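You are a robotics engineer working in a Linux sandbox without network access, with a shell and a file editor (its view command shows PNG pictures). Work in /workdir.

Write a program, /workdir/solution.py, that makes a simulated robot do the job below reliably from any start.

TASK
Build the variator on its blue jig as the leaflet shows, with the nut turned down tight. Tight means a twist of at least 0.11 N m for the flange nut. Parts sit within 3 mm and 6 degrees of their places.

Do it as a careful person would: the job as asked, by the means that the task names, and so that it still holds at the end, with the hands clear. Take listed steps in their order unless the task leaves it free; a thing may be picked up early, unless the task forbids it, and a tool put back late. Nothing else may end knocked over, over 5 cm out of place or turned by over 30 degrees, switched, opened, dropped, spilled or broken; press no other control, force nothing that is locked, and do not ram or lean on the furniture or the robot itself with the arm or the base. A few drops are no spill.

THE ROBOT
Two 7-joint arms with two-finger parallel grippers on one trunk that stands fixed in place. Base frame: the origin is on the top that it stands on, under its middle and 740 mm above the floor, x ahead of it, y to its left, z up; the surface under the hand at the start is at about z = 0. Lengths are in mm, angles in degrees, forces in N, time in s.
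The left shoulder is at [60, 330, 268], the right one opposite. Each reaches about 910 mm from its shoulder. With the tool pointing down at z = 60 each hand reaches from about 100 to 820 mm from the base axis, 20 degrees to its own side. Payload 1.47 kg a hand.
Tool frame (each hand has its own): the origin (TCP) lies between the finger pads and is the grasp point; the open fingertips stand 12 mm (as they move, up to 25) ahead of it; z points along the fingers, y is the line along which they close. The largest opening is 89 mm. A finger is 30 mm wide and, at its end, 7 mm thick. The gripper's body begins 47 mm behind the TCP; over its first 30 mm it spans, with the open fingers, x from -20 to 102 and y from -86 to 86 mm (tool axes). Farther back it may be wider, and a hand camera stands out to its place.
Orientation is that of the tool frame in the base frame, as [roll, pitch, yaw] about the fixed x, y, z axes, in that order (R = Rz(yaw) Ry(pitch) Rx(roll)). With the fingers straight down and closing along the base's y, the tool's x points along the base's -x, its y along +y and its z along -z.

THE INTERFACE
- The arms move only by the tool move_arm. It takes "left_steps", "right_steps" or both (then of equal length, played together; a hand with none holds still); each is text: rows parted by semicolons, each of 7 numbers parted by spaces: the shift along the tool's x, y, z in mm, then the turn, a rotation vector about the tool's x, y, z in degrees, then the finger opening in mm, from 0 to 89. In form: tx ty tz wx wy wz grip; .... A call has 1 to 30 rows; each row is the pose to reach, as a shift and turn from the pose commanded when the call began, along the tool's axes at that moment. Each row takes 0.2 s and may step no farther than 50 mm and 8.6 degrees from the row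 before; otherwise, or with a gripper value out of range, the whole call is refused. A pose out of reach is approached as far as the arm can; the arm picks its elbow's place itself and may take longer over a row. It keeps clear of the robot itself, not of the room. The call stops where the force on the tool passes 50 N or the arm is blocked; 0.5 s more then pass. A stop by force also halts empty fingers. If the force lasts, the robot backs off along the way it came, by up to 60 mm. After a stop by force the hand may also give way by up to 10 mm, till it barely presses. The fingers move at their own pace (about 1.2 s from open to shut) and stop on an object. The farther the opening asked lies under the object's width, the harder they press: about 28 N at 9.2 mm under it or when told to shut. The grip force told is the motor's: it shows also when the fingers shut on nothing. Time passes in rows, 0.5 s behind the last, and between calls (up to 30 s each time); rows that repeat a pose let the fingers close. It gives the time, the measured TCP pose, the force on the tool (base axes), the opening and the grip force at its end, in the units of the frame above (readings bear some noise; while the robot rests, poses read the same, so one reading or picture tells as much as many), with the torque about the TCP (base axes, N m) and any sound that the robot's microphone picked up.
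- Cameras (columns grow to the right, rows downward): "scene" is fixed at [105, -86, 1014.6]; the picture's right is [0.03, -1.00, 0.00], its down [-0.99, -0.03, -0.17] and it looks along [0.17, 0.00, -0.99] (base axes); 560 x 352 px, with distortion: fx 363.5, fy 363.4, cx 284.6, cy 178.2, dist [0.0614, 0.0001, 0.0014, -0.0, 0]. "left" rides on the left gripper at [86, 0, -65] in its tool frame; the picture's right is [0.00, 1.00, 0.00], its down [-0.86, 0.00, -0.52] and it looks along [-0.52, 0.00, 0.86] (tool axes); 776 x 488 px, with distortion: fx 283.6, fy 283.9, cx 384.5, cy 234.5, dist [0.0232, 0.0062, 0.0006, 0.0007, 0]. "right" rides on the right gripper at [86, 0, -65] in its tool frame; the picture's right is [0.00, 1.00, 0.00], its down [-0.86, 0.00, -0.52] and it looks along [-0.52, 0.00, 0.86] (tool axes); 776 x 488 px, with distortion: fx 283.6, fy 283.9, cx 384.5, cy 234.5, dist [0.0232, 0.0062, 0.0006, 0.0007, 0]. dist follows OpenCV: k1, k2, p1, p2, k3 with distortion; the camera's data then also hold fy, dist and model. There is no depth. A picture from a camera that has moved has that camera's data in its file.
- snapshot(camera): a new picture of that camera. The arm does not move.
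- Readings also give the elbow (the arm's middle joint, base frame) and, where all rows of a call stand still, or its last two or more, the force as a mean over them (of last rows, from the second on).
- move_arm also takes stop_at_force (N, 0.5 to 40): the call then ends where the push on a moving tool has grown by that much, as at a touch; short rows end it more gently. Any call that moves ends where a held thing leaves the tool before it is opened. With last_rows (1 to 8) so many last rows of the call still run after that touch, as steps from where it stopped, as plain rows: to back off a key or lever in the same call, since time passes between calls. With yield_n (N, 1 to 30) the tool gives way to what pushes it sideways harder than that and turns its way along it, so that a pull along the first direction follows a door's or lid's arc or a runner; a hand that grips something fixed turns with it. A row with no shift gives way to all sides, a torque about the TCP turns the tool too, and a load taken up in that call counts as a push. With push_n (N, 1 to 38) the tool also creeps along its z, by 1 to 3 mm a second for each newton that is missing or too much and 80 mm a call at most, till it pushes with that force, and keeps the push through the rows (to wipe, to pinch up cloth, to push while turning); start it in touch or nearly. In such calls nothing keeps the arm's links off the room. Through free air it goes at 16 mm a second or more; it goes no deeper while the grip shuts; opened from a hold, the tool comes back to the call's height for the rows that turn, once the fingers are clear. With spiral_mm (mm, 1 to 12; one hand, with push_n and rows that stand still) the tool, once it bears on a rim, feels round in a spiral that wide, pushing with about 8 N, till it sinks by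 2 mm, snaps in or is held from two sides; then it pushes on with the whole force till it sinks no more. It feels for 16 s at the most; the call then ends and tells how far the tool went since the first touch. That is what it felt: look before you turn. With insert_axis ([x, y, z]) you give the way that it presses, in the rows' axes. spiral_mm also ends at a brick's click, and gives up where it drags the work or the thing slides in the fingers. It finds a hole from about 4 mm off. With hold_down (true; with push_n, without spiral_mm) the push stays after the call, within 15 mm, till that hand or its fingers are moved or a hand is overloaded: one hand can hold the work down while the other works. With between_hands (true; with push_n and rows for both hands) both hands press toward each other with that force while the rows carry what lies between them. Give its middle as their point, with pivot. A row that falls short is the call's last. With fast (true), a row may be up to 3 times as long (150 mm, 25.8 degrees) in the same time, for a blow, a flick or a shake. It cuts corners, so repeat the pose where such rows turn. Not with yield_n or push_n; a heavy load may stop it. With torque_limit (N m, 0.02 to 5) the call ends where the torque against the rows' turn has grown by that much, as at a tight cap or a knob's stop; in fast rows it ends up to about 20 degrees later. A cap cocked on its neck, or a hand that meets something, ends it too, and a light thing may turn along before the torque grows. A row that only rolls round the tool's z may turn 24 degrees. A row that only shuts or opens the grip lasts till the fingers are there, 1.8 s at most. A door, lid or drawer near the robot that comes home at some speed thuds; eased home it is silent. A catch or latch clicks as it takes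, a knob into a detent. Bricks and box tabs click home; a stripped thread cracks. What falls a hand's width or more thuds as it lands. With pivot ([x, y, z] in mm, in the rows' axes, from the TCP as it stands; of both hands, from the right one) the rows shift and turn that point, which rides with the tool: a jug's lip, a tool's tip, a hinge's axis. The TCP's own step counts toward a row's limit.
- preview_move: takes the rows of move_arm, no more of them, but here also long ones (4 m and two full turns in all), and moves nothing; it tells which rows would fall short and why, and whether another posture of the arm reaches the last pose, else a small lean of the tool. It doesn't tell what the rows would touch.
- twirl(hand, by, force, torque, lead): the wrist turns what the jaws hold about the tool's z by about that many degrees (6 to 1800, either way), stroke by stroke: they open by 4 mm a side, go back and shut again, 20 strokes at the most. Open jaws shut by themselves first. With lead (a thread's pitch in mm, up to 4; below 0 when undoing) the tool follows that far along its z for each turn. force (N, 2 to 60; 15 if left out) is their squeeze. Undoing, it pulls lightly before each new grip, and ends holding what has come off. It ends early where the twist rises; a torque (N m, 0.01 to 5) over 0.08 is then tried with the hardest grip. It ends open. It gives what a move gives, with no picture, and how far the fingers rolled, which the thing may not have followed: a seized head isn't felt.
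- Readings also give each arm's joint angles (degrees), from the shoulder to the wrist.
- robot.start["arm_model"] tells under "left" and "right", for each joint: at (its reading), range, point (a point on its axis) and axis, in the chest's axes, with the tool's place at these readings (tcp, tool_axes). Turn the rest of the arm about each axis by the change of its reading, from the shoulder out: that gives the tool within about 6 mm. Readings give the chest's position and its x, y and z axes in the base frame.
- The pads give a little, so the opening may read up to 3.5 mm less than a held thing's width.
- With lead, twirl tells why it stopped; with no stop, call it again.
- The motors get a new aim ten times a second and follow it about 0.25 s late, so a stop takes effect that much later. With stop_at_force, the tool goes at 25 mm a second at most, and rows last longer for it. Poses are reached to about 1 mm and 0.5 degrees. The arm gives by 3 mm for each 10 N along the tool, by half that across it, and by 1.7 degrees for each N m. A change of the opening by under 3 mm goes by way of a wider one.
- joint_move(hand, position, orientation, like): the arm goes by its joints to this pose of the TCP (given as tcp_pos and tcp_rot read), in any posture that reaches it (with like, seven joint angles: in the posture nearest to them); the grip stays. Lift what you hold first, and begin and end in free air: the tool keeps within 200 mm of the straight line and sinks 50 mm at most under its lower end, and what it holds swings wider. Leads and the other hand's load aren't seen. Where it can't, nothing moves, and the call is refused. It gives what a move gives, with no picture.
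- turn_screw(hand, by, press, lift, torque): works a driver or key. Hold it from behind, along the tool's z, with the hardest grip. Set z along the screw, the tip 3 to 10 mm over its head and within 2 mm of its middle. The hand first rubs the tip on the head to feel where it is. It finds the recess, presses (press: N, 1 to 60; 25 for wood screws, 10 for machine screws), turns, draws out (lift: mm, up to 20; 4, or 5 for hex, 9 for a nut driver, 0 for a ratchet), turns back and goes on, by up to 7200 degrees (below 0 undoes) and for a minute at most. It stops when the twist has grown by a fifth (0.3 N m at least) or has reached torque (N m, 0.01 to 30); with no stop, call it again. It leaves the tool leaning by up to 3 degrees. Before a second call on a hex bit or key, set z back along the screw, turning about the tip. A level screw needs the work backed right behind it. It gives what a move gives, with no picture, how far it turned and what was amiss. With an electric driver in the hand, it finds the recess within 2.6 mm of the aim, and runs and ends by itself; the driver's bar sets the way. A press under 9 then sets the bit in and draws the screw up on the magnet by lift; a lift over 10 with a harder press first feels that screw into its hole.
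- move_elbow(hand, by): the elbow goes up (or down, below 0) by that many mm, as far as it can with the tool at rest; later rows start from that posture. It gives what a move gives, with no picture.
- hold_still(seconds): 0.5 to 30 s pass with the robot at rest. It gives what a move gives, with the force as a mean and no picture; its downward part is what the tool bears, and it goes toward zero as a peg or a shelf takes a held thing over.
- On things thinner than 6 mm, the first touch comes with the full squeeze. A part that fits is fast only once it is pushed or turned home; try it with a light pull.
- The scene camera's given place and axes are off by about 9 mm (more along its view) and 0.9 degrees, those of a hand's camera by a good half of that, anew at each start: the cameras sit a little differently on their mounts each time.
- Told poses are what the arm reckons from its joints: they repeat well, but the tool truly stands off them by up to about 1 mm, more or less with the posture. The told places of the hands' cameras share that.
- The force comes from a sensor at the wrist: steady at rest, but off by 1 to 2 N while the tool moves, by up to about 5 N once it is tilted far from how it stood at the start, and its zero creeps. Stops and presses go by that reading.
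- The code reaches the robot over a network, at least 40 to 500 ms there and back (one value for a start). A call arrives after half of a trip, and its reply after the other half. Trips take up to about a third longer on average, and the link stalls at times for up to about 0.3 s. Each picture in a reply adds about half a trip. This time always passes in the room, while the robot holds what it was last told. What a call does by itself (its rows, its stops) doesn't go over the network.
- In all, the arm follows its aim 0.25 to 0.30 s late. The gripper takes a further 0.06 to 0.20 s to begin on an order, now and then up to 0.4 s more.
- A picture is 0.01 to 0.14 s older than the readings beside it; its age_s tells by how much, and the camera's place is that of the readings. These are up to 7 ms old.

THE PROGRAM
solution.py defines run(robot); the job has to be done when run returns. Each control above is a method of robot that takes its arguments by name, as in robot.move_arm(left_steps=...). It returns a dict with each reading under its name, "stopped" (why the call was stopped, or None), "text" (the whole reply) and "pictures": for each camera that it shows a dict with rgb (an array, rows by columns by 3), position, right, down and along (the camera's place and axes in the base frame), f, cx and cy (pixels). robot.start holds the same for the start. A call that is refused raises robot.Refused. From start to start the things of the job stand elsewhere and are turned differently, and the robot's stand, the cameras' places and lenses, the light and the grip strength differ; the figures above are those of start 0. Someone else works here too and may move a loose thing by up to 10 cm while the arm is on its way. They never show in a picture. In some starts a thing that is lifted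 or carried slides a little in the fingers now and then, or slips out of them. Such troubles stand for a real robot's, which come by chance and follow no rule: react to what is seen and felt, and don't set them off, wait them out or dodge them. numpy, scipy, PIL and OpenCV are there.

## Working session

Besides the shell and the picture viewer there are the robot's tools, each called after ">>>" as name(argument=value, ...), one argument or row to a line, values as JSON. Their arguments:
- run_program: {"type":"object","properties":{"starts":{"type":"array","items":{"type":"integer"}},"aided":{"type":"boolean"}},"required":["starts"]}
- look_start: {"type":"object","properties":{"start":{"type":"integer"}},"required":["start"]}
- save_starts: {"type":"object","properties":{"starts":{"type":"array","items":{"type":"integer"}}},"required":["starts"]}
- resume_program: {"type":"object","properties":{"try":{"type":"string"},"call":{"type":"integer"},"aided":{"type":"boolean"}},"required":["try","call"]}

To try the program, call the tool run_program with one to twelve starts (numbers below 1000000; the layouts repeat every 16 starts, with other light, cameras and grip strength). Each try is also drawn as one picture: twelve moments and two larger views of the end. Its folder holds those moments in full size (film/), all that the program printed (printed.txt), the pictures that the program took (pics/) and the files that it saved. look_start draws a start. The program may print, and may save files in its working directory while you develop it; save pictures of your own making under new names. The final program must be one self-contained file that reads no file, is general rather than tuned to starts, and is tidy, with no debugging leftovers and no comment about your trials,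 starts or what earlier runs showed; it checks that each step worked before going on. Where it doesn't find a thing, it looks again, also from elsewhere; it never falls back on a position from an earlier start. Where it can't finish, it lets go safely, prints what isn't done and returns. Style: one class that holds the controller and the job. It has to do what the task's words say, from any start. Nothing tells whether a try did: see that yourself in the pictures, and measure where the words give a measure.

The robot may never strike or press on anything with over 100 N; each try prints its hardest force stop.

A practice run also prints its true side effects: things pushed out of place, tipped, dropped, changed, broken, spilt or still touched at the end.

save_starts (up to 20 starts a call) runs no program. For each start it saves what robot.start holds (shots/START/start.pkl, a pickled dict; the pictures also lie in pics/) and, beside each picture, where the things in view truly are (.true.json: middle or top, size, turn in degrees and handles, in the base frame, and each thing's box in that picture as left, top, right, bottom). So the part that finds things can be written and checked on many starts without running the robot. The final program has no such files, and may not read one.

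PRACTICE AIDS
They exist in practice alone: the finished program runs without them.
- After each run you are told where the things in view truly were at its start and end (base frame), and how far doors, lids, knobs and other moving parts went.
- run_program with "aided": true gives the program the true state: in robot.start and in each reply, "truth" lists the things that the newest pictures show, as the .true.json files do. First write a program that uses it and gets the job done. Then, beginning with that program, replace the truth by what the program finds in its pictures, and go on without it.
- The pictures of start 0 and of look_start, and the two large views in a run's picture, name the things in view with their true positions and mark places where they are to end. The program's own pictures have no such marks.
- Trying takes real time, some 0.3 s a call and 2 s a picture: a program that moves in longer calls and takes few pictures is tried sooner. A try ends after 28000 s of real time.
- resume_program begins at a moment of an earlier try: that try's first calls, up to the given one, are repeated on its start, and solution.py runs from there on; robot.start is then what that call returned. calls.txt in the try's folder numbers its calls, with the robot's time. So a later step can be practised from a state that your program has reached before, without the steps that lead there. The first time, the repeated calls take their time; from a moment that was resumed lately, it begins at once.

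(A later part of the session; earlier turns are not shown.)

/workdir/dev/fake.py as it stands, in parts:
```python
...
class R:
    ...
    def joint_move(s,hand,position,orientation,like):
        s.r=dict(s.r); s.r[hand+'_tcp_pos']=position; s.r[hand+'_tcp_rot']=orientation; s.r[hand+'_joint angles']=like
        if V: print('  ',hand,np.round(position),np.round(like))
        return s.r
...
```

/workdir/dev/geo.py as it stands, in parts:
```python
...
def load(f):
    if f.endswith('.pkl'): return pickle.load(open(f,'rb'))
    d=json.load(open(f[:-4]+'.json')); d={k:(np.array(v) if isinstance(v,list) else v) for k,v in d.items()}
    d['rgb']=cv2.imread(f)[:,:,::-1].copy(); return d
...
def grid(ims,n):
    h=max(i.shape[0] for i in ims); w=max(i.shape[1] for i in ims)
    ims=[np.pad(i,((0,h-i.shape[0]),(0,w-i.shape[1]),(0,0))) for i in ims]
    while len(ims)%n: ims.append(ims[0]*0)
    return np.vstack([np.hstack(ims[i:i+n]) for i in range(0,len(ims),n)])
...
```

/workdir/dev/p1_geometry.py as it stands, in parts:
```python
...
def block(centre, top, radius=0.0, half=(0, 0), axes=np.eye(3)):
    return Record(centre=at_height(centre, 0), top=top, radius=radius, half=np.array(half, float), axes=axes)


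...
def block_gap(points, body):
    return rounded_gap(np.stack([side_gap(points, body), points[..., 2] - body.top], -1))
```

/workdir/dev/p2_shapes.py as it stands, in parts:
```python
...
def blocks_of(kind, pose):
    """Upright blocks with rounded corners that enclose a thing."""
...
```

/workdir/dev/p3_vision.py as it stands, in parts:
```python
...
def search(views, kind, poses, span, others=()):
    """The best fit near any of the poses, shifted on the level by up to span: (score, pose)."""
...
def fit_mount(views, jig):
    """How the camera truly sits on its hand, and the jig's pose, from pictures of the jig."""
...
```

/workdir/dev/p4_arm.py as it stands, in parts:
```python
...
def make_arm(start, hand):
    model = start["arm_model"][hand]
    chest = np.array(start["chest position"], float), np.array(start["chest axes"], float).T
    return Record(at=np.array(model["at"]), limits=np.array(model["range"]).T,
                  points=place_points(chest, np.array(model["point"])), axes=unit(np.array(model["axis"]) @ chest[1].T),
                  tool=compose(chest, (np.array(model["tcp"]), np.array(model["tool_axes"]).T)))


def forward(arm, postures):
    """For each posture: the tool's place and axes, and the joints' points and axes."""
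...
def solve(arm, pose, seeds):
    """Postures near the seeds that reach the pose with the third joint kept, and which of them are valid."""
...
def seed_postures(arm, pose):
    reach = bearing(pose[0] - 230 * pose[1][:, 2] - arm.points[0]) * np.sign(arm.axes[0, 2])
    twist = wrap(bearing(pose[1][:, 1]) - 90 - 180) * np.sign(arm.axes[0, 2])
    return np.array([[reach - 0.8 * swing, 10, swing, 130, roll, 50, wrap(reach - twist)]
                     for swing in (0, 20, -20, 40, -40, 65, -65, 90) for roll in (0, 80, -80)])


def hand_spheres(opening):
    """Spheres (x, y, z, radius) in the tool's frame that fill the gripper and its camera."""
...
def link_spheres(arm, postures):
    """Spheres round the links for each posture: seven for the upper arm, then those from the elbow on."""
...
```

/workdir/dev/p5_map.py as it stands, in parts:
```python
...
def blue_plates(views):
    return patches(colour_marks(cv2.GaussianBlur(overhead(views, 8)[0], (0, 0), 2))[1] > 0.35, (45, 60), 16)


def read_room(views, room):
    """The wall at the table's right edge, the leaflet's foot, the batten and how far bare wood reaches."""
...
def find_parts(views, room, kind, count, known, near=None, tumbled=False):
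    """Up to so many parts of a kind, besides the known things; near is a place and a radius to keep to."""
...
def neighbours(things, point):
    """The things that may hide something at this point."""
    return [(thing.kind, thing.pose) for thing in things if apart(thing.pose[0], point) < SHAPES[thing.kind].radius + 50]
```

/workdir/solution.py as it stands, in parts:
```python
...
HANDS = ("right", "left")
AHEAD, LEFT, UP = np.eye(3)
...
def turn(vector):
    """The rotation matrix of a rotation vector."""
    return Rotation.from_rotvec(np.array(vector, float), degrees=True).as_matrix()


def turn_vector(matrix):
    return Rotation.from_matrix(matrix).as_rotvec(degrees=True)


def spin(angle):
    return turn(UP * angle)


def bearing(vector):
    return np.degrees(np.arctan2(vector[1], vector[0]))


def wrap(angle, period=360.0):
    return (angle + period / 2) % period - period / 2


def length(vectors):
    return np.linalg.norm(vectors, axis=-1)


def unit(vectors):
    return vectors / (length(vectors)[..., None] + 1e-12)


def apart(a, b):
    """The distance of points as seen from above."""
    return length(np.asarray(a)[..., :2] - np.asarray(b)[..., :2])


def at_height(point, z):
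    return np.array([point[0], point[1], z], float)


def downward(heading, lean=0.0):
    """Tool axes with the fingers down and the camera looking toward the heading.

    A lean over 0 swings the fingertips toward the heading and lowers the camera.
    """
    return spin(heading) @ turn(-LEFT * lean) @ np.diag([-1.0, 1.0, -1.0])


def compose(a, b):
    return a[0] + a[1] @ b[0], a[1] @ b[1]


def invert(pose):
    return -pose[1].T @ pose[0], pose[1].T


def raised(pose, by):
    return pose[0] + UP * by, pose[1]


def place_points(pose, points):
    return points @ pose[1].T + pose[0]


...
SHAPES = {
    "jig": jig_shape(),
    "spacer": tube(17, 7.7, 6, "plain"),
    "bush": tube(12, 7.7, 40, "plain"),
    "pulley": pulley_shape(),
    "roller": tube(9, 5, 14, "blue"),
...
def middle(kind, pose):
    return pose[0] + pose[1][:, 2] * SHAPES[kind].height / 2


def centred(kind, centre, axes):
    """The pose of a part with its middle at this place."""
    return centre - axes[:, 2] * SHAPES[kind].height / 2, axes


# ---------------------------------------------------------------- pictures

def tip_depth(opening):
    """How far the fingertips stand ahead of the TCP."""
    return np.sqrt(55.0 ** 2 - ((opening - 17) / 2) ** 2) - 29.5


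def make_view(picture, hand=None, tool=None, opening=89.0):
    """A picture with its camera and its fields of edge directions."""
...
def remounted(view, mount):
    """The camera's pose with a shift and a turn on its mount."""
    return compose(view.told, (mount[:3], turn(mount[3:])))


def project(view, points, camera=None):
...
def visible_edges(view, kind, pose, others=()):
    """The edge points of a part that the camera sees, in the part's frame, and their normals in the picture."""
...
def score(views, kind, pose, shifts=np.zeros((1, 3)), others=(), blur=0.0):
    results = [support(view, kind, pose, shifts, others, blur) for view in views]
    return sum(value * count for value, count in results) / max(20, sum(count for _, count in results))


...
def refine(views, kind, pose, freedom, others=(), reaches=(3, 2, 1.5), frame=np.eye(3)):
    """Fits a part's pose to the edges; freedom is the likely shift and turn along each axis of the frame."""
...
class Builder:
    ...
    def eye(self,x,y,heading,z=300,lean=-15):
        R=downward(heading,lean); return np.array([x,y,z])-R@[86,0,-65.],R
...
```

```bash
cd /workdir/dev; df -h /workdir | tail -1
cat > p6_grips.py <<'E'
# ---------------------------------------------------------------- grips and seats

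STEPS = ("spacer", "bush", "pulley") + ("roller",) * 6 + ("ramp",) + ("guide",) * 3 + ("washer", "nut")
CARRY_HEIGHT = 95  # what the hand carries passes over the jig's shaft

# On an upright part: the width between the fingers, the height of the grip and that of the fingertips.
GRIPS = {"spacer": (34, 5, 1), "bush": (24, 32, 24), "pulley": (34, 20, 15.8), "roller": (18, 8, 2),
         "ramp": (36.8, 16, 10.5), "guide": (12, 15.5, 11.5), "washer": (28, 4, 0.9), "nut": (18.7, 9, 3.5)}

# A roller is held by its end faces at one corner of the fingers, which lean so that they pass between hub and rim.
ROLLER_HOLD = centred("roller", np.array([-10.3, 0, tip_depth(14) + 3]), turn(AHEAD * 90))
ROLLER_LEAN = -25


def is_upright(kind, axes, tolerance=20):
    """Whether a part stands as it does in the variator."""
    tilt = np.degrees(np.arccos(np.clip(axes[2, 2], -1, 1)))
    if kind in ("pulley", "ramp", "nut"):
        return tilt < tolerance
    return abs(wrap(tilt - 90 * (kind == "roller"), 180)) < tolerance


def fingertips(tool, width):
    return place_points(tool, np.array([[x, 0, tip_depth(width)] for x in (-15, 15)]))


def underside(kind, pose):
    return place_points(pose, SHAPES[kind].edges[:, :3])[:, 2].min()


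def grips(kind, pose):
    """The ways to take a part. With a direct one it can go straight to its seat."""
    centre, axis, floor = middle(kind, pose), pose[1][:, 2], underside(kind, pose)
    if kind == "roller" and is_upright(kind, pose[1]):
        for side, lean in itertools.product((90, -90), (-55, -40, -25, -10, 0, 15)):
            axes = downward(bearing(axis) + side, lean)
            tool = centre - axes @ middle(kind, ROLLER_HOLD), axes
            yield Record(tool=tool, hold=ROLLER_HOLD, width=14, direct=True, cost=abs(lean - ROLLER_LEAN) / 4)
    width, band, low = GRIPS[kind]
    if abs(axis[2]) > 0.9:
        point, step = at_height(centre, floor + band), {"guide": 90, "nut": 60}.get(kind, 15)
        headings = bearing(pose[1][:, 0]) + np.arange(0, 360, step)
    else:
        point, low, headings = centre, 1.5, bearing(axis) + np.array([0, 180])
    leans = (0,) if kind in ("pulley", "ramp") else (0, 10, -15, 20, 30, -30, -45, -60)
    for heading, lean, x in itertools.product(headings, leans, (0, -9, 9) if leans[1:] else (0,)):
        slope = np.radians(lean)
        lowest = floor + (low if lean == 0 or kind == "nut" else min(low, max(1, band - 13)))
        depth = (point[2] - lowest - 15 * abs(np.sin(slope)) + x * np.sin(slope)) / np.cos(slope)
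        if depth > 1.5:
            axes = downward(heading, lean)
            tool = point - axes @ [x, 0, tip_depth(width) - min(depth, 8)], axes
            hold = compose(invert(tool), pose)
            direct = lean == 0 and is_upright(kind, pose[1]) and kind != "roller"
            direct &= x == 0 and (kind != "guide" or hold[1][0, 0] > 0.9)
            yield Record(tool=tool, hold=hold, width=width, direct=direct,
                         cost=abs(lean) / 4 + abs(x) / 3 + 2 * max(0, 4 - depth))


def opening_for(kind, width):
    """The opening with which the fingers come down round a part."""
    return width + (6 if kind == "pulley" else 9)


def seats(kind):
    """The part that a kind is lined up with, and its seats in that part's frame."""
    if kind == "roller":
        return "pulley", [centred(kind, spin(angle) @ [27, 0, 20.3], downward(angle + 180, ROLLER_LEAN) @ ROLLER_HOLD[1])
                          for angle in range(30, 360, 60)]
    if kind == "guide":
        return "pulley", [(spin(angle) @ [37.5, 0, 18], spin(angle)) for angle in range(0, 360, 120)]
    base, z, angles = {"spacer": ("jig", 16, range(0, 360, 15)), "bush": ("jig", 22, range(0, 360, 15)),
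                       "pulley": ("jig", 22, (60, 180, 300)), "ramp": ("pulley", 22, (0, 120, 240)),
                       "washer": ("ramp", 21, range(0, 360, 15)), "nut": ("ramp", 32, range(0, 360, 15))}[kind]
    return base, [(UP * z, spin(angle)) for angle in angles]


def hovering(tool, ahead=0.0, grip=None, kind=None):
    """The tool lifted to the carrying height, and moved ahead so that the camera looks down on what it left."""
    low = fingertips(tool, 17)[:, 2].min()
    if grip:
        low = min(low, underside(kind, compose(tool, grip.hold)))
    return tool[0] + UP * (CARRY_HEIGHT - low) - unit(at_height(tool[1][:, 0], 0)) * ahead, tool[1]


E
cat > p7_builder.py <<'E'
# ---------------------------------------------------------------- the controller and the job

PARKING = {"left": (np.array([330.0, 400, 330]), downward(180)), "right": (np.array([400.0, -340, 380]), downward(180))}
LOOKOUTS = {"right": ((330, -390, 90), (430, -220, 180), (330, -150, 90), (170, -170, -10)),  # x, y, heading
            "left": ((330, 220, -90), (430, 100, 180), (330, 20, -90), (170, 120, 10))}
CAMERA = np.array([86.0, 0, -65])


class Builder:
    def __init__(self, robot):
        self.robot, self.reading = robot, robot.start
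        self.arms = {hand: make_arm(robot.start, hand) for hand in HANDS}
        self.aim = {hand: self.tool(hand) for hand in HANDS}
        self.opening = {hand: 89.0 for hand in HANDS}
        self.mounts = {}
        self.parked = {}
        self.room = Record(wall=-495.0, leaflet=(485.0, -1000.0, 1000.0), battens=[])
        self.loose, self.fitted, self.held = [], [], None

    # ------------------------------------------------------------ readings

    def tool(self, hand):
        axes = Rotation.from_euler("xyz", self.reading[hand + "_tcp_rot"], degrees=True).as_matrix()
        return np.array(self.reading[hand + "_tcp_pos"], float), axes

    def joints(self, hand):
        return np.array(self.reading[hand + "_joint angles"], float)

    def width(self, hand):
        return self.reading[hand + "_grip_width"]

    def look(self, hand):
        picture = self.robot.snapshot(camera=hand)["pictures"][hand]
        view = make_view(picture, hand, self.tool(hand), self.width(hand))
        view.camera = remounted(view, self.mounts.get(hand, np.zeros(6)))
        return view

    def known(self, but=None):
        return [thing for thing in self.fitted + self.room.battens + self.loose if thing is not but]

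    def last_fitted(self, kind):
        return [thing for thing in self.fitted if thing.kind == kind][-1]

    # ------------------------------------------------------------ clearance

    def room_gap(self, spheres):
        """How far spheres stay from the wall with its window, the leaflet and the camera post."""
        points = spheres[..., :3]
        x, y, z = np.moveaxis(points, -1, 0)
        front, right, left = self.room.leaflet
        leaflet = np.maximum.reduce([(front - x) * 0.866 + z * 0.5, right - y, y - left, z - 270])
        gaps = [y - self.room.wall - np.clip(z - 60, 0, 20), leaflet - 3,
                block_gap(points, block((0, 0), 115, 55)), block_gap(points, block((-30, 0), 1200, 25))]
        return (np.minimum.reduce(gaps) - spheres[..., 3]).min(-1)

    def things_gap(self, spheres, but=None):
        bodies = [body for thing in self.known(but) for body in blocks_of(thing.kind, thing.pose)]
        return np.min([(block_gap(spheres[..., :3], body) - spheres[..., 3]).min(-1) for body in bodies], 0)

    def arm_gap(self, hand, postures, opening, floor):
        """For each posture, how far the arm stays from the room, the robot and a level floor."""
        arm, other = self.arms[hand], HANDS[hand == "right"]
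        tcp, axes, _, _ = forward(arm, postures)
        own = hand_spheres(opening)
        if self.held and self.held.hand == hand:
            outline = place_points(self.held.hold, SHAPES[self.held.kind].edges[::8, :3])
            own = np.vstack([own, np.c_[outline, np.zeros(len(outline))]])
        own = np.dstack([own[:, :3] @ axes.transpose(0, 2, 1) + tcp[:, None], np.tile(own[:, 3], (len(tcp), 1))])
        spheres = np.hstack([link_spheres(arm, postures), own])
        posture = self.parked.get(other, self.joints(other))[None]
        tcp, axes, _, _ = forward(self.arms[other], posture)
        idle = np.vstack([link_spheres(self.arms[other], posture)[0], placed_spheres((tcp[0], axes[0]), 89)])
        large, idle = spheres[:, spheres[0, :, 3] > 10], idle[idle[:, 3] > 10]
        between = length(large[:, :, None, :3] - idle[:, :3]) - large[:, :, None, 3] - idle[:, 3]
        columns = [block_gap(spheres[:, 7:, :3], block(a.points[0], 320, 50)) - spheres[:, 7:, 3]
                   for a in self.arms.values()]
        return np.minimum.reduce([self.room_gap(spheres), between.min((1, 2)) - 5, np.min(columns, (0, 2)),
                                  (spheres[..., 2] - spheres[..., 3]).min(1) - floor])

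    def postures(self, hand, poses, opening):
        """The postures for the first pose from which the others are in clear reach: (cost, posture), best first."""
        arm = self.arms[hand]
        first, valid = solve(arm, poses[0], seed_postures(arm, poses[0]))
        first = first[valid][np.unique(np.round(first[valid] / 5), axis=0, return_index=True)[1]]
        costs, postures = 0.15 * abs(first[:, 2]), first
        for pose in poses:
            if len(first):
                reached, valid = solve(arm, pose, postures)
                gaps = self.arm_gap(hand, reached, opening, -100)
                valid &= (gaps > 0) & (abs(reached - postures).max(1) < 50)
                slack = np.minimum(reached - arm.limits[0], arm.limits[1] - reached)
                costs = costs + (np.maximum(0, 25 - gaps) + 0.3 * np.maximum(0, 25 - slack).sum(1)) / len(poses)
                first, postures, costs = first[valid], reached[valid], costs[valid]
        costs = costs + 0.04 * abs(first[:, 6]) + 0.03 * abs(first[:, 4])
        return sorted(zip(costs, first), key=lambda option: option[0])

    def route(self, hand, goal):
        """Postures that lead clear of everything to the goal, or None."""
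        now, limits = self.joints(hand), self.arms[hand].limits

        def gap(postures):
            return self.arm_gap(hand, postures, max(self.width(hand), 10), CARRY_HEIGHT - 10)

        def is_free(a, b):
            return gap(np.linspace(a, b, 5 + int(abs(a - b).max() / 6))).min() >= least

        least = min(0, gap(np.array([now, goal])).min() - 2)
        if is_free(now, goal):
            return [goal]
        random = np.random.default_rng(0)
        scatter = random.normal(size=(400, 7)) * random.random((400, 1)) * [30, 25, 40, 25, 15, 15, 10]
        stops = np.clip(now + random.random((400, 7)) * (goal - now) + scatter, limits[0] + 5, limits[1] - 5)
        for stop in sorted(stops[gap(stops) >= least], key=lambda stop: length(stop - now) + length(stop - goal)):
            if is_free(now, stop) and is_free(stop, goal):
                return [stop, goal]
        return None

    # ------------------------------------------------------------ motion

    def travel(self, hand, pose, onward=()):
        """Goes through free air to a pose, in a posture that also reaches the onward poses."""
        now = self.joints(hand)
        options = self.postures(hand, [pose, *onward], self.opening[hand])
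        for _, goal in sorted(options, key=lambda option: option[0] + 0.03 * abs(option[1] - now).sum())[:5]:
            stops = self.route(hand, goal)
            try:
                for stop in stops or ():
                    tcp, axes, _, _ = forward(self.arms[hand], stop[None])
                    self.aim[hand] = pose if stop is goal else (tcp[0], axes[0])
                    self.parked.pop(hand, None)
                    self.reading = self.robot.joint_move(
                        hand=hand, position=self.aim[hand][0].tolist(), like=stop.tolist(),
                        orientation=Rotation.from_matrix(self.aim[hand][1]).as_euler("xyz", degrees=True).tolist())
                    self.note("jm", hand, stop, self.joints(hand), self.reading["stopped"])  # DEV
            except self.robot.Refused as refusal:
                self.note("REFUSED", hand, stop, refusal)  # DEV
                self.aim[hand] = self.tool(hand)
                continue
            if stops and length(self.tool(hand)[0] - pose[0]) < 3:
                return True
            self.aim[hand] = self.tool(hand)
        self.note("NO WAY", hand, pose[0], len(options))  # DEV
        return False

    def move(self, hand, pose=None, opening=None, step=30, **options):
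        """Moves the tool in a straight line and tells whether it got there."""
        start, pose = self.aim[hand], pose or self.aim[hand]
        self.opening[hand] = float(np.clip(self.opening[hand] if opening is None else opening, 0, 89))
        shift, axes = compose(invert(start), pose)
        change = np.r_[shift, turn_vector(axes)]
        count = int(np.clip(np.ceil(max(length(shift) / step, length(change[3:]) / 8)), 1, 30))
        rows = [" ".join(f"{value:.3f}" for value in [*change * (k + 1) / count, self.opening[hand]]) for k in range(count)]
        self.reading = self.robot.move_arm(**{hand + "_steps": "; ".join(rows)}, **options)
        stopped, tool = self.reading["stopped"], self.tool(hand)
        if stopped and "stop_at_force" in options:
            way = pose[0] - start[0]
            share = np.clip((tool[0] - start[0]) @ way / (way @ way + 1e-9), 0, 1)
            pose = start[0] + share * way, start[1] @ turn(share * change[3:])
        self.aim[hand] = tool if "push_n" in options or length(tool[0] - pose[0]) > 3 else pose
        self.note("mv", hand, pose[0], tool[0] - pose[0], np.array(self.reading[hand + "_wrist_force"]), self.width(hand), stopped)  # DEV
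        return not stopped and length(tool[0] - pose[0]) < 3

    def park(self, hand):
        if hand not in self.parked and self.travel(hand, PARKING[hand]):
            self.parked[hand] = self.joints(hand)
        return hand in self.parked

    # ------------------------------------------------------------ looking about

    def look_about(self, hand):
        self.park(HANDS[hand == "right"])
        views = []
        for x, y, heading in LOOKOUTS[hand]:
            axes = downward(heading, -15)
            if self.travel(hand, (np.array([x, y, 300]) - axes @ CAMERA, axes)):
                views.append(self.look(hand))
        return views

    def calibrate(self, hand, views):
        """Finds the jig and, from three more pictures of it, how the hand's camera sits."""
        for plate in blue_plates(views):
            own = [view for view in views if view.hand == hand]
            reach = bearing(plate[0] - self.arms[hand].points[0])
            for angle in (60, 180, 300):
                if self.travel(hand, (at_height(plate[0], 135), downward(reach + angle))):
                    views.append(self.look(hand))
                    own.append(views[-1])
            found = fit_mount(own, plate)
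            if found:
                self.mounts[hand] = found[0]
                self.fitted = [Record(kind="jig", pose=found[1])]
                for view in own:
                    view.camera = remounted(view, found[0])
                return
        raise RuntimeError("the jig is not found")

    def survey(self):
        if not self.park("left"):
            self.park("right")
        views = []
        for hand in HANDS:
            views += self.look_about(hand)
            self.calibrate(hand, views)
        self.room = read_room(views, self.room)
        for kind in ("pulley", "ramp", "washer", "roller", "spacer", "bush", "nut", "guide"):
            self.loose += find_parts(views, self.room, kind, STEPS.count(kind), self.known())

    # ------------------------------------------------------------ planning

    def plan(self, part, goals):
        """The best hand and grip to take a part to one of the tool poses that goals gives for a grip."""
        options = []
        for grip in grips(part.kind, part.pose):
            grip.goals = goals(grip)
            if grip.goals:
                spheres = placed_spheres(grip.tool, opening_for(part.kind, grip.width))
                gap = min(self.things_gap(spheres, part), self.room_gap(spheres))
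                for hand in HANDS if gap > 0.3 else ():
                    far = max(0, apart(grip.tool[0], self.arms[hand].points[0]) - 450) / 25
                    cost = grip.cost + grip.goals[0][0] + 3 * max(0, 8 - gap) + far + 3 * (hand in self.parked)
                    options.append((cost, hand, grip))
        best, feasible = None, 0
        for cost, hand, grip in sorted(options, key=lambda option: option[0]):
            if best and (cost > best.cost or feasible > 24):
                break
            parked, other = dict(self.parked), HANDS[hand == "right"]
            self.parked.setdefault(other, self.rest[other])
            opening = opening_for(part.kind, grip.width)
            taking = self.postures(hand, [hovering(grip.tool), grip.tool], opening)
            for extra, goal in grip.goals[:6] if taking else ():
                putting = self.postures(hand, [hovering(goal.tool, 0, grip, part.kind), goal.tool], opening)
                if putting:
                    total = cost + extra - grip.goals[0][0] + taking[0][0] + putting[0][0]
                    feasible += 1
                    if not best or total < best.cost:
                        best = Record(cost=total, hand=hand, grip=grip, goal=goal, part=part)
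            self.parked = parked
        return best

    def seat_goals(self, kind, grip):
        """The free seats for a part in this grip, with the hand turned as naturally as may be."""
        if not grip.direct:
            return []
        base, places = seats(kind)
        base, goals = self.last_fitted(base), []
        for place in places:
            pose = compose(base.pose, place)
            if all(thing.kind != kind or apart(middle(kind, thing.pose), middle(kind, pose)) > 12 for thing in self.fitted):
                tool = compose(pose, invert(grip.hold))
                goals.append((abs(wrap(bearing(tool[1][:, 0]))) / 60, Record(tool=tool, base=base, place=place)))
        return sorted(goals, key=lambda goal: goal[0])

    # ------------------------------------------------------------ taking

    def hover(self, hand, tool, grip=None, kind=None):
        """Goes to where the camera looks down on a pose that the tool is to reach next."""
        self.park(HANDS[hand == "right"])
        onward = [hovering(tool, 0, grip, kind), tool]
        lead = 60 if abs(tool[1][2, 2]) > 0.95 else 0
        return any(self.travel(hand, hovering(tool, ahead, grip, kind), onward) for ahead in {lead: 0, lead / 2: 0, 0: 0})

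    def sight(self, views, part, span):
        """Measures a loose part anew and tells whether it is there."""
        others = neighbours(self.known(part), part.pose[0])
        poses = [centred(part.kind, middle(part.kind, part.pose) + UP * z, spin(angle) @ part.pose[1])
                 for angle in (0, -8, 8) for z in ((0, -6, 6) if part.kind == "roller" and len(views) > 1 else (0,))]
        _, pose = search(views, part.kind, poses, span, others)
        turns = not (SHAPES[part.kind].period == 0 and abs(pose[1][2, 2]) > 0.9)
        pose = refine(views, part.kind, pose, [1, 1, 1.5 * (len(views) > 1), 0, 0, 3 * turns], others)
        merit = score(views, part.kind, pose, others=others)[0]
        self.note("sight", part.kind, middle(part.kind, pose), bearing(pose[1][:, 0]), merit, show=(views[-1], [(part.kind, pose)], others))  # DEV
        if merit > 0.35:
            part.pose = pose
        return merit > 0.35

    def regrip(self, plan):
        """Lets the planned grip follow the part's newly measured pose."""
        plan.grip = min((grip for grip in grips(plan.part.kind, plan.part.pose) if grip.direct == plan.grip.direct),
                        key=lambda grip: length(turn_vector(grip.tool[1].T @ plan.grip.tool[1]))
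                        + length(middle(plan.part.kind, grip.hold) - middle(plan.part.kind, plan.grip.hold)))

    def take(self, plan):
        hand, part = plan.hand, plan.part
        self.move(hand, opening=opening_for(part.kind, plan.grip.width))
        if not self.hover(hand, plan.grip.tool):
            return False
        views = [self.look(hand)]
        if not self.sight(views, part, 6):
            return False
        self.regrip(plan)
        top = blocks_of(part.kind, part.pose)[0].top
        self.move(hand, hovering(plan.grip.tool))
        self.move(hand, raised(plan.grip.tool, top + 28 - fingertips(plan.grip.tool, 17)[:, 2].min()), stop_at_force=6)
        views.append(self.look(hand))
        if not self.sight(views, part, 2):
            return False
        self.regrip(plan)
        tool = plan.grip.tool
        self.move(hand, (at_height(tool[0], self.aim[hand][0][2] - 15), tool[1]))
        self.move(hand, tool, stop_at_force=4)
        if self.tool(hand)[0][2] > tool[0][2] + 2:
            self.move(hand, hovering(tool))
            return False
        self.move(hand, opening=plan.grip.width - 12)
        hold = compose(invert(self.tool(hand)), part.pose)
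        hold[0][1] -= middle(part.kind, hold)[1]
        if part.kind == "roller" and plan.grip.direct:
            hold = centred(part.kind, middle(part.kind, hold), ROLLER_HOLD[1])
        self.held = Record(kind=part.kind, hand=hand, hold=hold, width=plan.grip.width, part=part)
        self.loose = [thing for thing in self.loose if thing is not part]
        self.move(hand, hovering(tool, 0, self.held, part.kind), step=15)
        return self.is_holding()

    def is_holding(self):
        return -4.5 < self.width(self.held.hand) - self.held.width < 3.5

    # ------------------------------------------------------------ fitting

    def line_up(self, plan):
        """Measures the held part and what it goes onto in one picture; gives the tool's pose at the seat."""
        hand, held, base = plan.hand, self.held, plan.goal.base
        view = self.look(hand)
        pose = refine([view], held.kind, compose(view.tool, held.hold), [1.5, 0.4, 0.3, 0.3, 1.5, 1.5], frame=view.tool[1])
        self.note("hold", middle(held.kind, compose(invert(view.tool), pose)) - middle(held.kind, held.hold), turn_vector(view.tool[1].T @ pose[1] @ held.hold[1].T), score([view], held.kind, pose)[0], show=(view, [(held.kind, pose)], ()))  # DEV
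        held.hold = compose(invert(view.tool), pose)
        others = [(thing.kind, thing.pose) for thing in self.fitted if thing is not base] + [(held.kind, pose)]
        before = base.pose  # DEV
        base.pose = refine([view], base.kind, base.pose, [1.5, 1.5, 0.5, 0, 0, 3], others, (4, 3, 2, 1.5))
        self.note("base", base.kind, base.pose[0], base.pose[0] - before[0], bearing(base.pose[1][:, 0]), score([view], base.kind, base.pose, others=others)[0], show=(view, [(base.kind, base.pose)], others))  # DEV
        return compose(compose(base.pose, plan.goal.place), invert(held.hold))

    def insert(self, plan):
        hand, kind = plan.hand, plan.part.kind
        if not self.hover(hand, plan.goal.tool, self.held, kind) or not self.is_holding():
            return False
        tool = self.line_up(plan)
        self.move(hand, hovering(tool, 0, self.held, kind))
        self.move(hand, raised(tool, -1.5 * (kind != "roller") - 5 * (kind == "nut")), stop_at_force=4)
        short = self.tool(hand)[0][2] - tool[0][2]
        self.note("short", short)  # DEV
        if short > 1.5 and kind != "nut":
            self.move(hand, push_n=8, spiral_mm=2.5, insert_axis=(tool[1].T @ -UP).tolist())
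            short = self.tool(hand)[0][2] - tool[0][2]
            self.note("spiral", short, self.reading["text"][:400])  # DEV
            if short > 1.5:
                raise RuntimeError("jam")
        pose = compose(compose(plan.goal.base.pose, plan.goal.place), (np.zeros(3), np.eye(3)))
        if kind == "nut":
            for _ in range(3):
                self.reading = self.robot.twirl(hand=hand, by=1800, lead=1.25, torque=0.3)
                self.note("twirl", self.tool(hand)[0], self.reading["text"][:500])  # DEV
                if self.reading["stopped"]:
                    break
            self.aim[hand] = self.tool(hand)
        self.move(hand, opening=self.held.width + (3 if kind == "roller" else 6))
        self.held = None
        self.move(hand, raised(self.aim[hand], 15), step=8)
        self.move(hand, hovering(tool))
        self.move(hand, hovering(tool, 50 * (kind != "roller")), opening=70)
        view = self.look(hand)
        others = [(thing.kind, thing.pose) for thing in self.fitted]
        pose = refine([view], kind, pose, [1.5, 1.5, 1, 0, 0, 3], others, (4, 3, 2, 1.5))
        self.note("seated", kind, middle(kind, pose), bearing(pose[1][:, 0]), score([view], kind, pose, others=others)[0], show=(view, [(kind, pose)], others))  # DEV
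        self.fitted.append(Record(kind=kind, pose=pose))
        return True

    def fit(self, kind):
        plans = [self.plan(part, lambda grip: self.seat_goals(kind, grip)) for part in self.loose if part.kind == kind]
        plan = min((plan for plan in plans if plan), key=lambda plan: plan.cost)
        self.note("PLAN", kind, plan.hand, plan.cost, plan.grip.tool[0], bearing(-plan.grip.tool[1][:, 0]), bearing(-plan.goal.tool[1][:, 0]))  # DEV
        if not (self.take(plan) and self.insert(plan)):
            raise RuntimeError("failed")

    def build(self):
        if not self.fitted:
            self.survey()
            self.rest = {hand: self.postures(hand, [PARKING[hand]], 89)[0][1] for hand in HANDS}
        for kind in STEPS[len(self.fitted) - 1:]:
            self.checkpoint()  # DEV
            self.fit(kind)
        self.checkpoint()  # DEV
        for hand in HANDS:
            self.park(hand)


def run(robot):
    Builder(robot).build()
E
cat >> p4_arm.py <<'E'
def placed_spheres(tool, opening):
    spheres = hand_spheres(opening)
    return np.c_[place_points(tool, spheres[:, :3]), spheres[:, 3]]


E
cat > dev_tail.py <<'E'


# ================= development layer
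import pickle, os, traceback, time
np.set_printoptions(suppress=True, precision=2, linewidth=220)
RESUME = None
STOP_AFTER = 99
class Counter:
    def __init__(s, robot, n=0): s.r, s.n, s.start, s.Refused = robot, n, robot.start, robot.Refused
    def __getattr__(s, name):
        f = getattr(s.r, name)
        def g(**k):
            s.n += 1
            r = f(**k); s.last = r
            return r
        return g
def _fmt(a):
    if isinstance(a, (float, np.floating)): return '%.2f' % a
    if isinstance(a, np.ndarray): return '[' + ' '.join(('%.2f' if len(a) < 7 else '%.0f') % x for x in a.ravel()) + ']'
    return str(a).replace('\n', ' | ')
def _crop(view, items, others, n=360):
    kind, pose = items[0]; c = middle(kind, pose); half = max(24, SHAPES[kind].radius * 1.35)
    u0, v0 = project(view, c); s = n / 2 / (half * view.focal[0] / max(30, (c - view.camera[0]) @ view.camera[1][:, 2]))
    im = cv2.warpAffine(view.rgb, np.array([[s, 0, n / 2 - s * u0], [0, s, n / 2 - s * v0]]), (n, n), flags=cv2.INTER_CUBIC)
    im = (np.clip(im / np.percentile(view.rgb, 99.7), 0, 1) ** 0.7 * 255).astype(np.uint8).copy()
    for kind, pose in items:
        for u, v in project(view, place_points(pose, visible_edges(view, kind, pose, others)[0])).reshape(-1, 2):
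            cv2.circle(im, (int((s * (u - u0) + n / 2) * 16), int((s * (v - v0) + n / 2) * 16)), 14, (255, 0, 0), -1, cv2.LINE_AA, 4)
    return im
def note(self, *a, show=None):
    line = '%d %.0fs ' % (self.robot.n, self.reading['t']) + ' '.join(_fmt(x) for x in a)
    with open('log.txt', 'a') as f: f.write(line + '\n')
    if a[0].isupper() and a[0] != 'PLAN': print(line[:160])
    if show:
        im = _crop(*show); cv2.putText(im, '%d %s' % (show[0].n, a[0]), (4, 16), 0, 0.55, (0, 255, 0), 1, cv2.LINE_AA)
        os.makedirs('crops', exist_ok=True); self.shown = getattr(self, 'shown', 0) + 1
        cv2.imwrite('c_%04d_%03d_%s.jpg' % (self.robot.n, self.shown, a[0].replace(' ', '_')), im[:, :, ::-1])
def checkpoint(self):
    state = {k: v for k, v in self.__dict__.items() if k not in ('robot', 'reading')}
    if 'bare' in self.room.__dict__: self.room.bare = self.room.bare.astype(np.float16)
    pickle.dump(state, open('state_%d.pk' % self.robot.n, 'wb'))
    self.note('checkpoint', len(self.fitted) - 1)
    if len(self.fitted) - 1 >= STOP_AFTER: raise SystemExit
_look = Builder.look
def look(self, hand):
    view = _look(self, hand); view.n = self.robot.n; r = self.robot.last
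    pickle.dump(dict(picture={k: (cv2.imencode('.png', v)[1] if k == 'rgb' else v) for k, v in r['pictures'][hand].items()}, hand=hand, tool=view.tool, opening=view.opening, camera=view.camera,
                     truth=r.get('truth'), fitted=self.fitted, loose=self.loose, held=self.held), open('v_%04d.pk' % view.n, 'wb'))
    return view
Builder.note, Builder.checkpoint, Builder.look = note, checkpoint, look
def run(robot):
    b = Builder(Counter(robot)) if not RESUME else Builder.__new__(Builder)
    if RESUME:
        b.__dict__.update(pickle.load(open('/workdir/runs/%s/state_%d.pk' % RESUME, 'rb'))); b.robot = Counter(robot, RESUME[1]); b.reading = robot.start
    try: EXPERIMENT(b) if 'EXPERIMENT' in globals() else b.build()
    except SystemExit: pass
    except Exception: print(traceback.format_exc()[-700:])
    print('fitted', len(b.fitted) - 1, 't', b.reading['t'], 'calls', b.robot.n)
E
cat > mk.sh <<'E'
#!/bin/bash
# usage: mk.sh [run call] ; env STOP=n EXP=file
cd /workdir/dev; cat p[1-9]_*.py dev_tail.py > ../solution.py
[ -n "$1" ] && echo "RESUME = ('$1', $2)" >> ../solution.py
[ -n "$STOP" ] && echo "STOP_AFTER = $STOP" >> ../solution.py
[ -n "$EXP" ] && cat $EXP >> ../solution.py
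python -m py_compile ../solution.py && rm -rf ../__pycache__
E
chmod +x mk.sh; STOP=4 ./mk.sh
```

```text
/dev/vda        252G  2.1G   80G   3% /
```

>>> run_program(
  starts=[0],
  aided=true,
)

```text
start 0: the program ran to its end; ended at 182 s after 81 calls; force stops 0; side effects: none; picture: runs/009_start0/film.png
truly, at the start (base frame, mm): spacer ring middle [501.0, -219.0, 3.0], turned -85.0 degrees; pulley bush middle [158.0, -43.0, 20.0], turned 163.0 degrees; pulley half middle [321.0, 7.0, 17.0], turned 178.0 degrees; ramp plate middle [396.0, 153.0, 11.0], turned 160.0 degrees; roller weight middle [235.0, -252.0, 9.0], turned 58.0 degrees; roller weight middle [236.0, -14.0, 9.0], turned 68.0 degrees; roller weight middle [202.0, -73.0, 9.0], turned -58.0 degrees; roller weight middle [469.0, -47.0, 9.0], turned -96.0 degrees; roller weight middle [450.0, -108.0, 9.0], turned -166.0 degrees; roller weight middle [305.0, -236.0, 9.0], turned -65.0 degrees; slide guide middle [360.0, -447.0, 9.0], turned -143.0 degrees; slide guide middle [423.0, -216.0, 9.0], turned 149.0 degrees; thick washer middle [393.0, -153.0, 2.0], turned 68.0 degrees; flange nut middle [424.0, 25.0, 7.0], turned -86.0 degrees; variator leaflet middle [640.0, -179.0, 133.0], turned -91.0 degrees; grooved batten middle [340.0, -380.0, 7.0], turned -90.0 degrees
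truly, at the end (base frame, mm): spacer ring middle [300.0, -145.0, 19.0], turned -145.0 degrees; pulley bush middle [300.0, -145.0, 42.0], turned -122.0 degrees; pulley half middle [321.0, 7.0, 17.0], turned 178.0 degrees; ramp plate middle [396.0, 153.0, 11.0], turned 160.0 degrees; roller weight middle [235.0, -252.0, 9.0], turned 58.0 degrees; roller weight middle [236.0, -14.0, 9.0], turned 68.0 degrees; roller weight middle [202.0, -73.0, 9.0], turned -58.0 degrees; roller weight middle [469.0, -47.0, 9.0], turned -96.0 degrees; roller weight middle [450.0, -108.0, 9.0], turned -166.0 degrees; roller weight middle [305.0, -236.0, 9.0], turned -65.0 degrees; slide guide middle [360.0, -447.0, 9.0], turned -143.0 degrees; slide guide middle [423.0, -216.0, 9.0], turned 149.0 degrees; slide guide middle [154.0, -113.0, 9.0], turned 63.0 degrees; thick washer middle [393.0, -153.0, 2.0], turned 68.0 degrees; flange nut middle [424.0, 25.0, 7.0], turned -86.0 degrees; plug cap middle [320.0, 255.0, 18.0], turned -90.0 degrees
Traceback (most recent call last):
  File "solution.py", line 1231, in run
    try: EXPERIMENT(b) if 'EXPERIMENT' in globals() else b.build()
                                                         ~~~~~~~^^
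  File "solution.py", line 1169, in build
    self.fit(kind)
    ~~~~~~~~^^^^^^
  File "solution.py", line 1161, in fit
    raise RuntimeError("failed")
RuntimeError: failed

fitted 2 t 182.1 calls 81
```

```bash
cd /workdir/dev; cat > crops.py <<'E'
import sys,glob,cv2,numpy as np
from geo import grid
d=glob.glob('/workdir/runs/'+sys.argv[1]+'*')[0]; lo=int(sys.argv[2]) if len(sys.argv)>2 else 0; hi=int(sys.argv[3]) if len(sys.argv)>3 else 9999
fs=[f for f in sorted(glob.glob(d+'/c_*.jpg')) if lo<=int(f.split('/')[-1].split('_')[1])<=hi and (len(sys.argv)<5 or any(k in f for k in sys.argv[4:]))]
ims=[cv2.imread(f) for f in fs][:24]
if len(ims)>8: ims=[cv2.resize(i,(270,270),interpolation=cv2.INTER_AREA) for i in ims]
cv2.imwrite('a.png',grid(ims,4 if len(ims)<=8 else 5 if len(ims)<=20 else 6))
E
sed -n '20,$p' ../runs/009_start0/log.txt | cut -c1-190; python crops.py 009
```

```text
32 99s mv right [400.00 -340.00 380.00] [-0.30 0.10 -0.30] [0.00 0.00 0.00] 42.80 None
33 102s jm left [-15 -39 0 134 -0 85 -15] [-14 -39 -1 134 -0 85 -14] None
34 104s jm right [7 1 0 135 0 44 -68] [2 1 6 135 -0 44 -68] None
35 104s sight spacer [501.74 -218.65 3.00] 8.00 0.64
36 106s mv right [501.74 -218.65 120.50] [0.26 0.05 -0.60] [0.30 0.10 0.30] 42.80 None
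37 110s mv right [501.74 -218.65 59.50] [-0.14 0.25 -0.30] [0.20 0.20 0.10] 42.80 None
38 110s sight spacer [501.44 -218.71 1.97] 16.00 0.69
39 112s mv right [501.44 -218.71 44.50] [0.36 -0.29 0.60] [0.40 0.20 -0.30] 42.80 None
40 113s mv right [501.44 -218.71 24.80] [-0.34 -0.19 0.10] [0.50 0.10 0.10] 42.80 None
41 115s mv right [501.44 -218.71 24.80] [-0.44 -0.29 -0.10] [0.30 0.00 0.40] 34.00 None
42 117s mv right [501.44 -218.71 120.76] [0.26 0.31 0.04] [0.20 -0.30 -0.30] 34.00 None
43 119s jm right [39 -39 0 169 0 50 9] [39 -39 1 169 0 50 9] None
44 119s hold [-0.41 -0.08 0.67] [0.06 0.88 -0.01] 0.73
44 119s base jig [300.94 -143.89 -0.30] [0.53 1.71 -0.30] -0.00 0.80
45 122s mv right [301.24 -143.95 121.40] [0.36 0.55 -0.10] [0.60 0.20 -0.20] 34.00 None
46 124s mv right [301.24 -143.95 87.60] [0.06 0.35 -0.00] [-0.10 -0.40 0.50] 34.00 stopped in row 2 (right hand): the force on the tool changed by as much as was asked; the commanded pose no
46 124s short 45.50
47 129s mv right [301.24 -143.95 87.60] [-0.04 -0.55 -46.90] [0.10 0.30 0.60] 33.60 stopped in row 1 (right hand): it sank and bears again, or is held from two sides; the commanded pose is n
47 129s spiral -1.40 t: 129.1 | left_tcp_pos: [330.0, 399.9, 329.6] | left_tcp_rot: [179.9, -0.1, -0.2] | left_wrist_force: [-0.2, 0.0, 0.1] | left_mean force: [-0.17, 0.21, 0.08] | left_ft_
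48 130s mv right [301.20 -144.50 40.70] [0.10 0.00 0.00] [0.30 0.10 -0.10] 39.50 None
49 132s mv right [301.20 -144.50 55.70] [0.00 0.00 -0.30] [0.20 0.30 0.20] 39.50 None
50 133s mv right [301.24 -143.95 120.70] [-0.64 -0.45 0.10] [0.30 0.20 -0.20] 39.50 None
51 134s mv right [251.24 -144.02 120.70] [-0.14 -0.48 -0.00] [0.20 0.10 -0.10] 69.50 None
52 134s seated spacer [300.91 -143.59 17.87] -45.02 0.67
52 134s checkpoint 1
52 134s PLAN bush right 7.86 [157.98 -43.32 49.39] 135.00 -150.00
53 138s mv right [251.24 -144.02 120.70] [0.16 -0.48 -0.00] [0.30 0.30 0.10] 32.90 None
54 140s jm right [80 -17 0 153 0 43 125] [80 -17 1 153 0 43 125] None
55 140s sight bush [158.36 -42.53 20.00] 0.00 0.88
56 142s mv right [158.36 -42.53 120.50] [0.04 -0.47 0.00] [0.30 -0.20 -0.20] 32.90 None
57 144s mv right [158.36 -42.53 93.50] [-0.26 -0.37 0.20] [0.30 0.10 0.40] 32.90 None
58 144s sight bush [158.27 -42.41 19.28] 0.00 0.78
59 146s mv right [158.27 -42.41 78.50] [0.13 -0.19 -0.60] [0.10 0.00 -0.20] 32.90 None
60 148s mv right [158.27 -42.41 48.66] [0.23 -0.19 0.14] [0.40 -0.10 0.20] 32.90 None
61 150s mv right [158.27 -42.41 48.66] [0.13 -0.19 0.34] [0.10 -0.30 0.20] 23.90 None
62 152s mv right [158.27 -42.41 144.75] [-0.17 -0.29 -0.25] [0.00 0.10 -0.80] 23.90 None
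63 155s jm right [40 -42 0 166 0 56 10] [40 -42 -1 166 -0 56 10] None
64 155s hold [0.42 -0.46 0.40] [-0.34 -0.21 -0.02] 0.80
64 155s base jig [300.59 -144.02 -0.72] [-0.35 -0.13 -0.41] 0.08 0.80
65 157s mv right [300.65 -144.73 145.12] [0.05 0.33 -0.72] [0.10 0.00 -0.70] 23.90 None
66 161s mv right [300.65 -144.73 71.00] [0.15 -0.07 -0.00] [-0.10 0.00 0.60] 23.90 stopped in row 3 (right hand): the force on the tool changed by as much as was asked; the commanded pose no
66 161s short -0.41
67 162s mv right [300.65 -144.73 71.00] [0.15 -0.07 -0.10] [0.20 0.00 0.00] 29.60 None
68 164s mv right [300.65 -144.73 86.00] [-0.45 -0.67 0.10] [0.10 0.20 0.00] 29.60 None
69 165s mv right [300.65 -144.73 120.53] [-0.25 -0.27 -0.03] [0.20 -0.10 -0.10] 29.60 None
70 166s mv right [257.37 -169.77 120.53] [0.03 -0.03 0.17] [0.20 0.00 -0.10] 69.50 None
71 166s seated bush [301.24 -143.74 41.56] 75.08 0.89
71 166s checkpoint 2
71 166s PLAN pulley right 2.61 [321.34 6.45 50.64] -136.83 -164.92
72 169s mv right [257.37 -169.77 120.53] [0.43 0.07 0.17] [0.30 0.30 -0.10] 39.50 None
73 171s jm right [54 -10 0 147 0 43 10] [51 -10 3 147 1 43 10] None
74 171s sight pulley [321.39 8.13 16.50] 87.87 0.83
75 173s mv right [321.39 8.13 120.50] [0.51 -0.53 -0.30] [0.40 0.10 -0.10] 39.50 None
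76 175s mv right [321.39 8.13 86.50] [0.01 0.27 0.10] [0.00 -0.10 0.00] 39.50 None
77 175s sight pulley [321.46 7.85 15.89] 87.94 0.83
78 177s mv right [321.46 7.85 71.50] [-0.16 0.05 -0.10] [0.10 0.30 0.00] 39.50 None
79 178s mv right [321.46 7.85 50.03] [-0.26 -0.05 -0.63] [0.30 0.20 -0.40] 39.50 None
80 180s mv right [321.46 7.85 50.03] [-0.16 0.15 -0.43] [0.30 0.10 -0.20] 21.70 None
81 182s mv right [321.46 7.85 135.30] [0.34 0.45 0.10] [0.20 -0.30 -0.40] 21.70 None
```

View /workdir/dev/a.png

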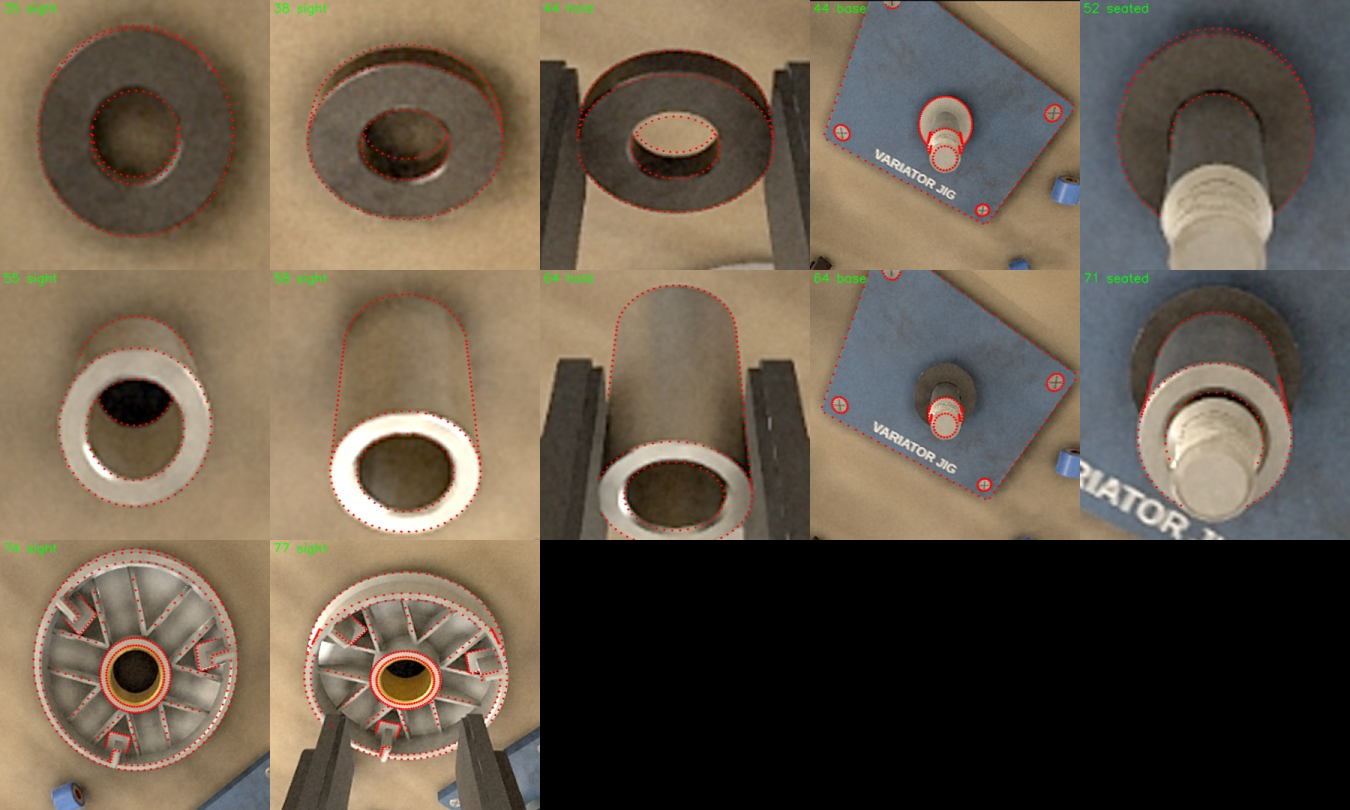

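```bash
cd /workdir/dev; sed -n '70,72p' ../runs/009_start0/calls.txt | cut -c1-100
python - <<'E'
s=open('p6_grips.py').read()
s=s.replace("return place_points(pose, SHAPES[kind].edges[:, :3])[:, 2].min()","return min(place_points(pose, SHAPES[kind].edges[:, :3])[:, 2].min(), pose[0][2])")
open('p6_grips.py','w').write(s)
s=open('p7_builder.py').read()
s=s.replace("""- 5 * (kind == "nut")), stop_at_force=4)""","""- 5 * (kind == "nut")), stop_at_force=4 if kind in ("roller", "guide") else 8)""")
s=s.replace("""outline = place_points(self.held.hold, SHAPES[self.held.kind].edges[::8, :3])""","""outline = place_points(self.held.hold, np.vstack([SHAPES[self.held.kind].edges[::8, :3], np.zeros(3)]))""")
s=s.replace("""self.note("spiral", short, self.reading["text"][:400])""","""self.note("spiral", short, self.reading["stopped"])""")
open('p7_builder.py','w').write(s)
E
STOP=5 ./mk.sh 009_start0 71
```

```text
70 166.1 s move_arm
71 166.4 s snapshot
72 168.9 s move_arm
```

>>> resume_program(
  try="009_start0",
  call=71,
  aided=true,
)

```text
start 0: the program ran to its end; ended at 268 s after 58 calls; force stops 0; side effects: none; picture: runs/010_start0/film.png
truly, at the start (base frame, mm): spacer ring middle [501.0, -219.0, 3.0], turned -85.0 degrees; pulley bush middle [158.0, -43.0, 20.0], turned 163.0 degrees; pulley half middle [321.0, 7.0, 17.0], turned 178.0 degrees; ramp plate middle [396.0, 153.0, 11.0], turned 160.0 degrees; roller weight middle [235.0, -252.0, 9.0], turned 58.0 degrees; roller weight middle [236.0, -14.0, 9.0], turned 68.0 degrees; roller weight middle [202.0, -73.0, 9.0], turned -58.0 degrees; roller weight middle [469.0, -47.0, 9.0], turned -96.0 degrees; roller weight middle [450.0, -108.0, 9.0], turned -166.0 degrees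; roller weight middle [305.0, -236.0, 9.0], turned -65.0 degrees; slide guide middle [360.0, -447.0, 9.0], turned -143.0 degrees; slide guide middle [423.0, -216.0, 9.0], turned 149.0 degrees; thick washer middle [393.0, -153.0, 2.0], turned 68.0 degrees; flange nut middle [424.0, 25.0, 7.0], turned -86.0 degrees; variator leaflet middle [640.0, -179.0, 133.0], turned -91.0 degrees; grooved batten middle [340.0, -380.0, 7.0], turned -90.0 degrees
truly, at the end (base frame, mm): pulley bush middle [300.0, -145.0, 42.0], turned -122.0 degrees; pulley half middle [300.0, -146.0, 39.0], turned 150.0 degrees; ramp plate middle [396.0, 153.0, 11.0], turned 160.0 degrees; roller weight middle [235.0, -252.0, 9.0], turned 58.0 degrees; roller weight middle [324.0, -159.0, 37.0], turned 151.0 degrees; roller weight middle [300.0, -172.0, 37.0], turned -90.0 degrees; roller weight middle [469.0, -47.0, 9.0], turned -96.0 degrees; roller weight middle [450.0, -108.0, 9.0], turned -166.0 degrees; roller weight middle [305.0, -236.0, 9.0], turned -65.0 degrees; slide guide middle [360.0, -447.0, 9.0], turned -143.0 degrees; slide guide middle [423.0, -216.0, 9.0], turned 149.0 degrees; slide guide middle [154.0, -113.0, 9.0], turned 63.0 degrees; thick washer middle [393.0, -153.0, 2.0], turned 68.0 degrees; flange nut middle [424.0, 25.0, 7.0], turned -86.0 degrees; grooved batten middle [340.0, -380.0, 7.0], turned -90.0 degrees; variator leaflet middle [640.0, -179.0, 133.0], turned -91.0 degrees
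fitted 5 t 267.7 calls 129
```

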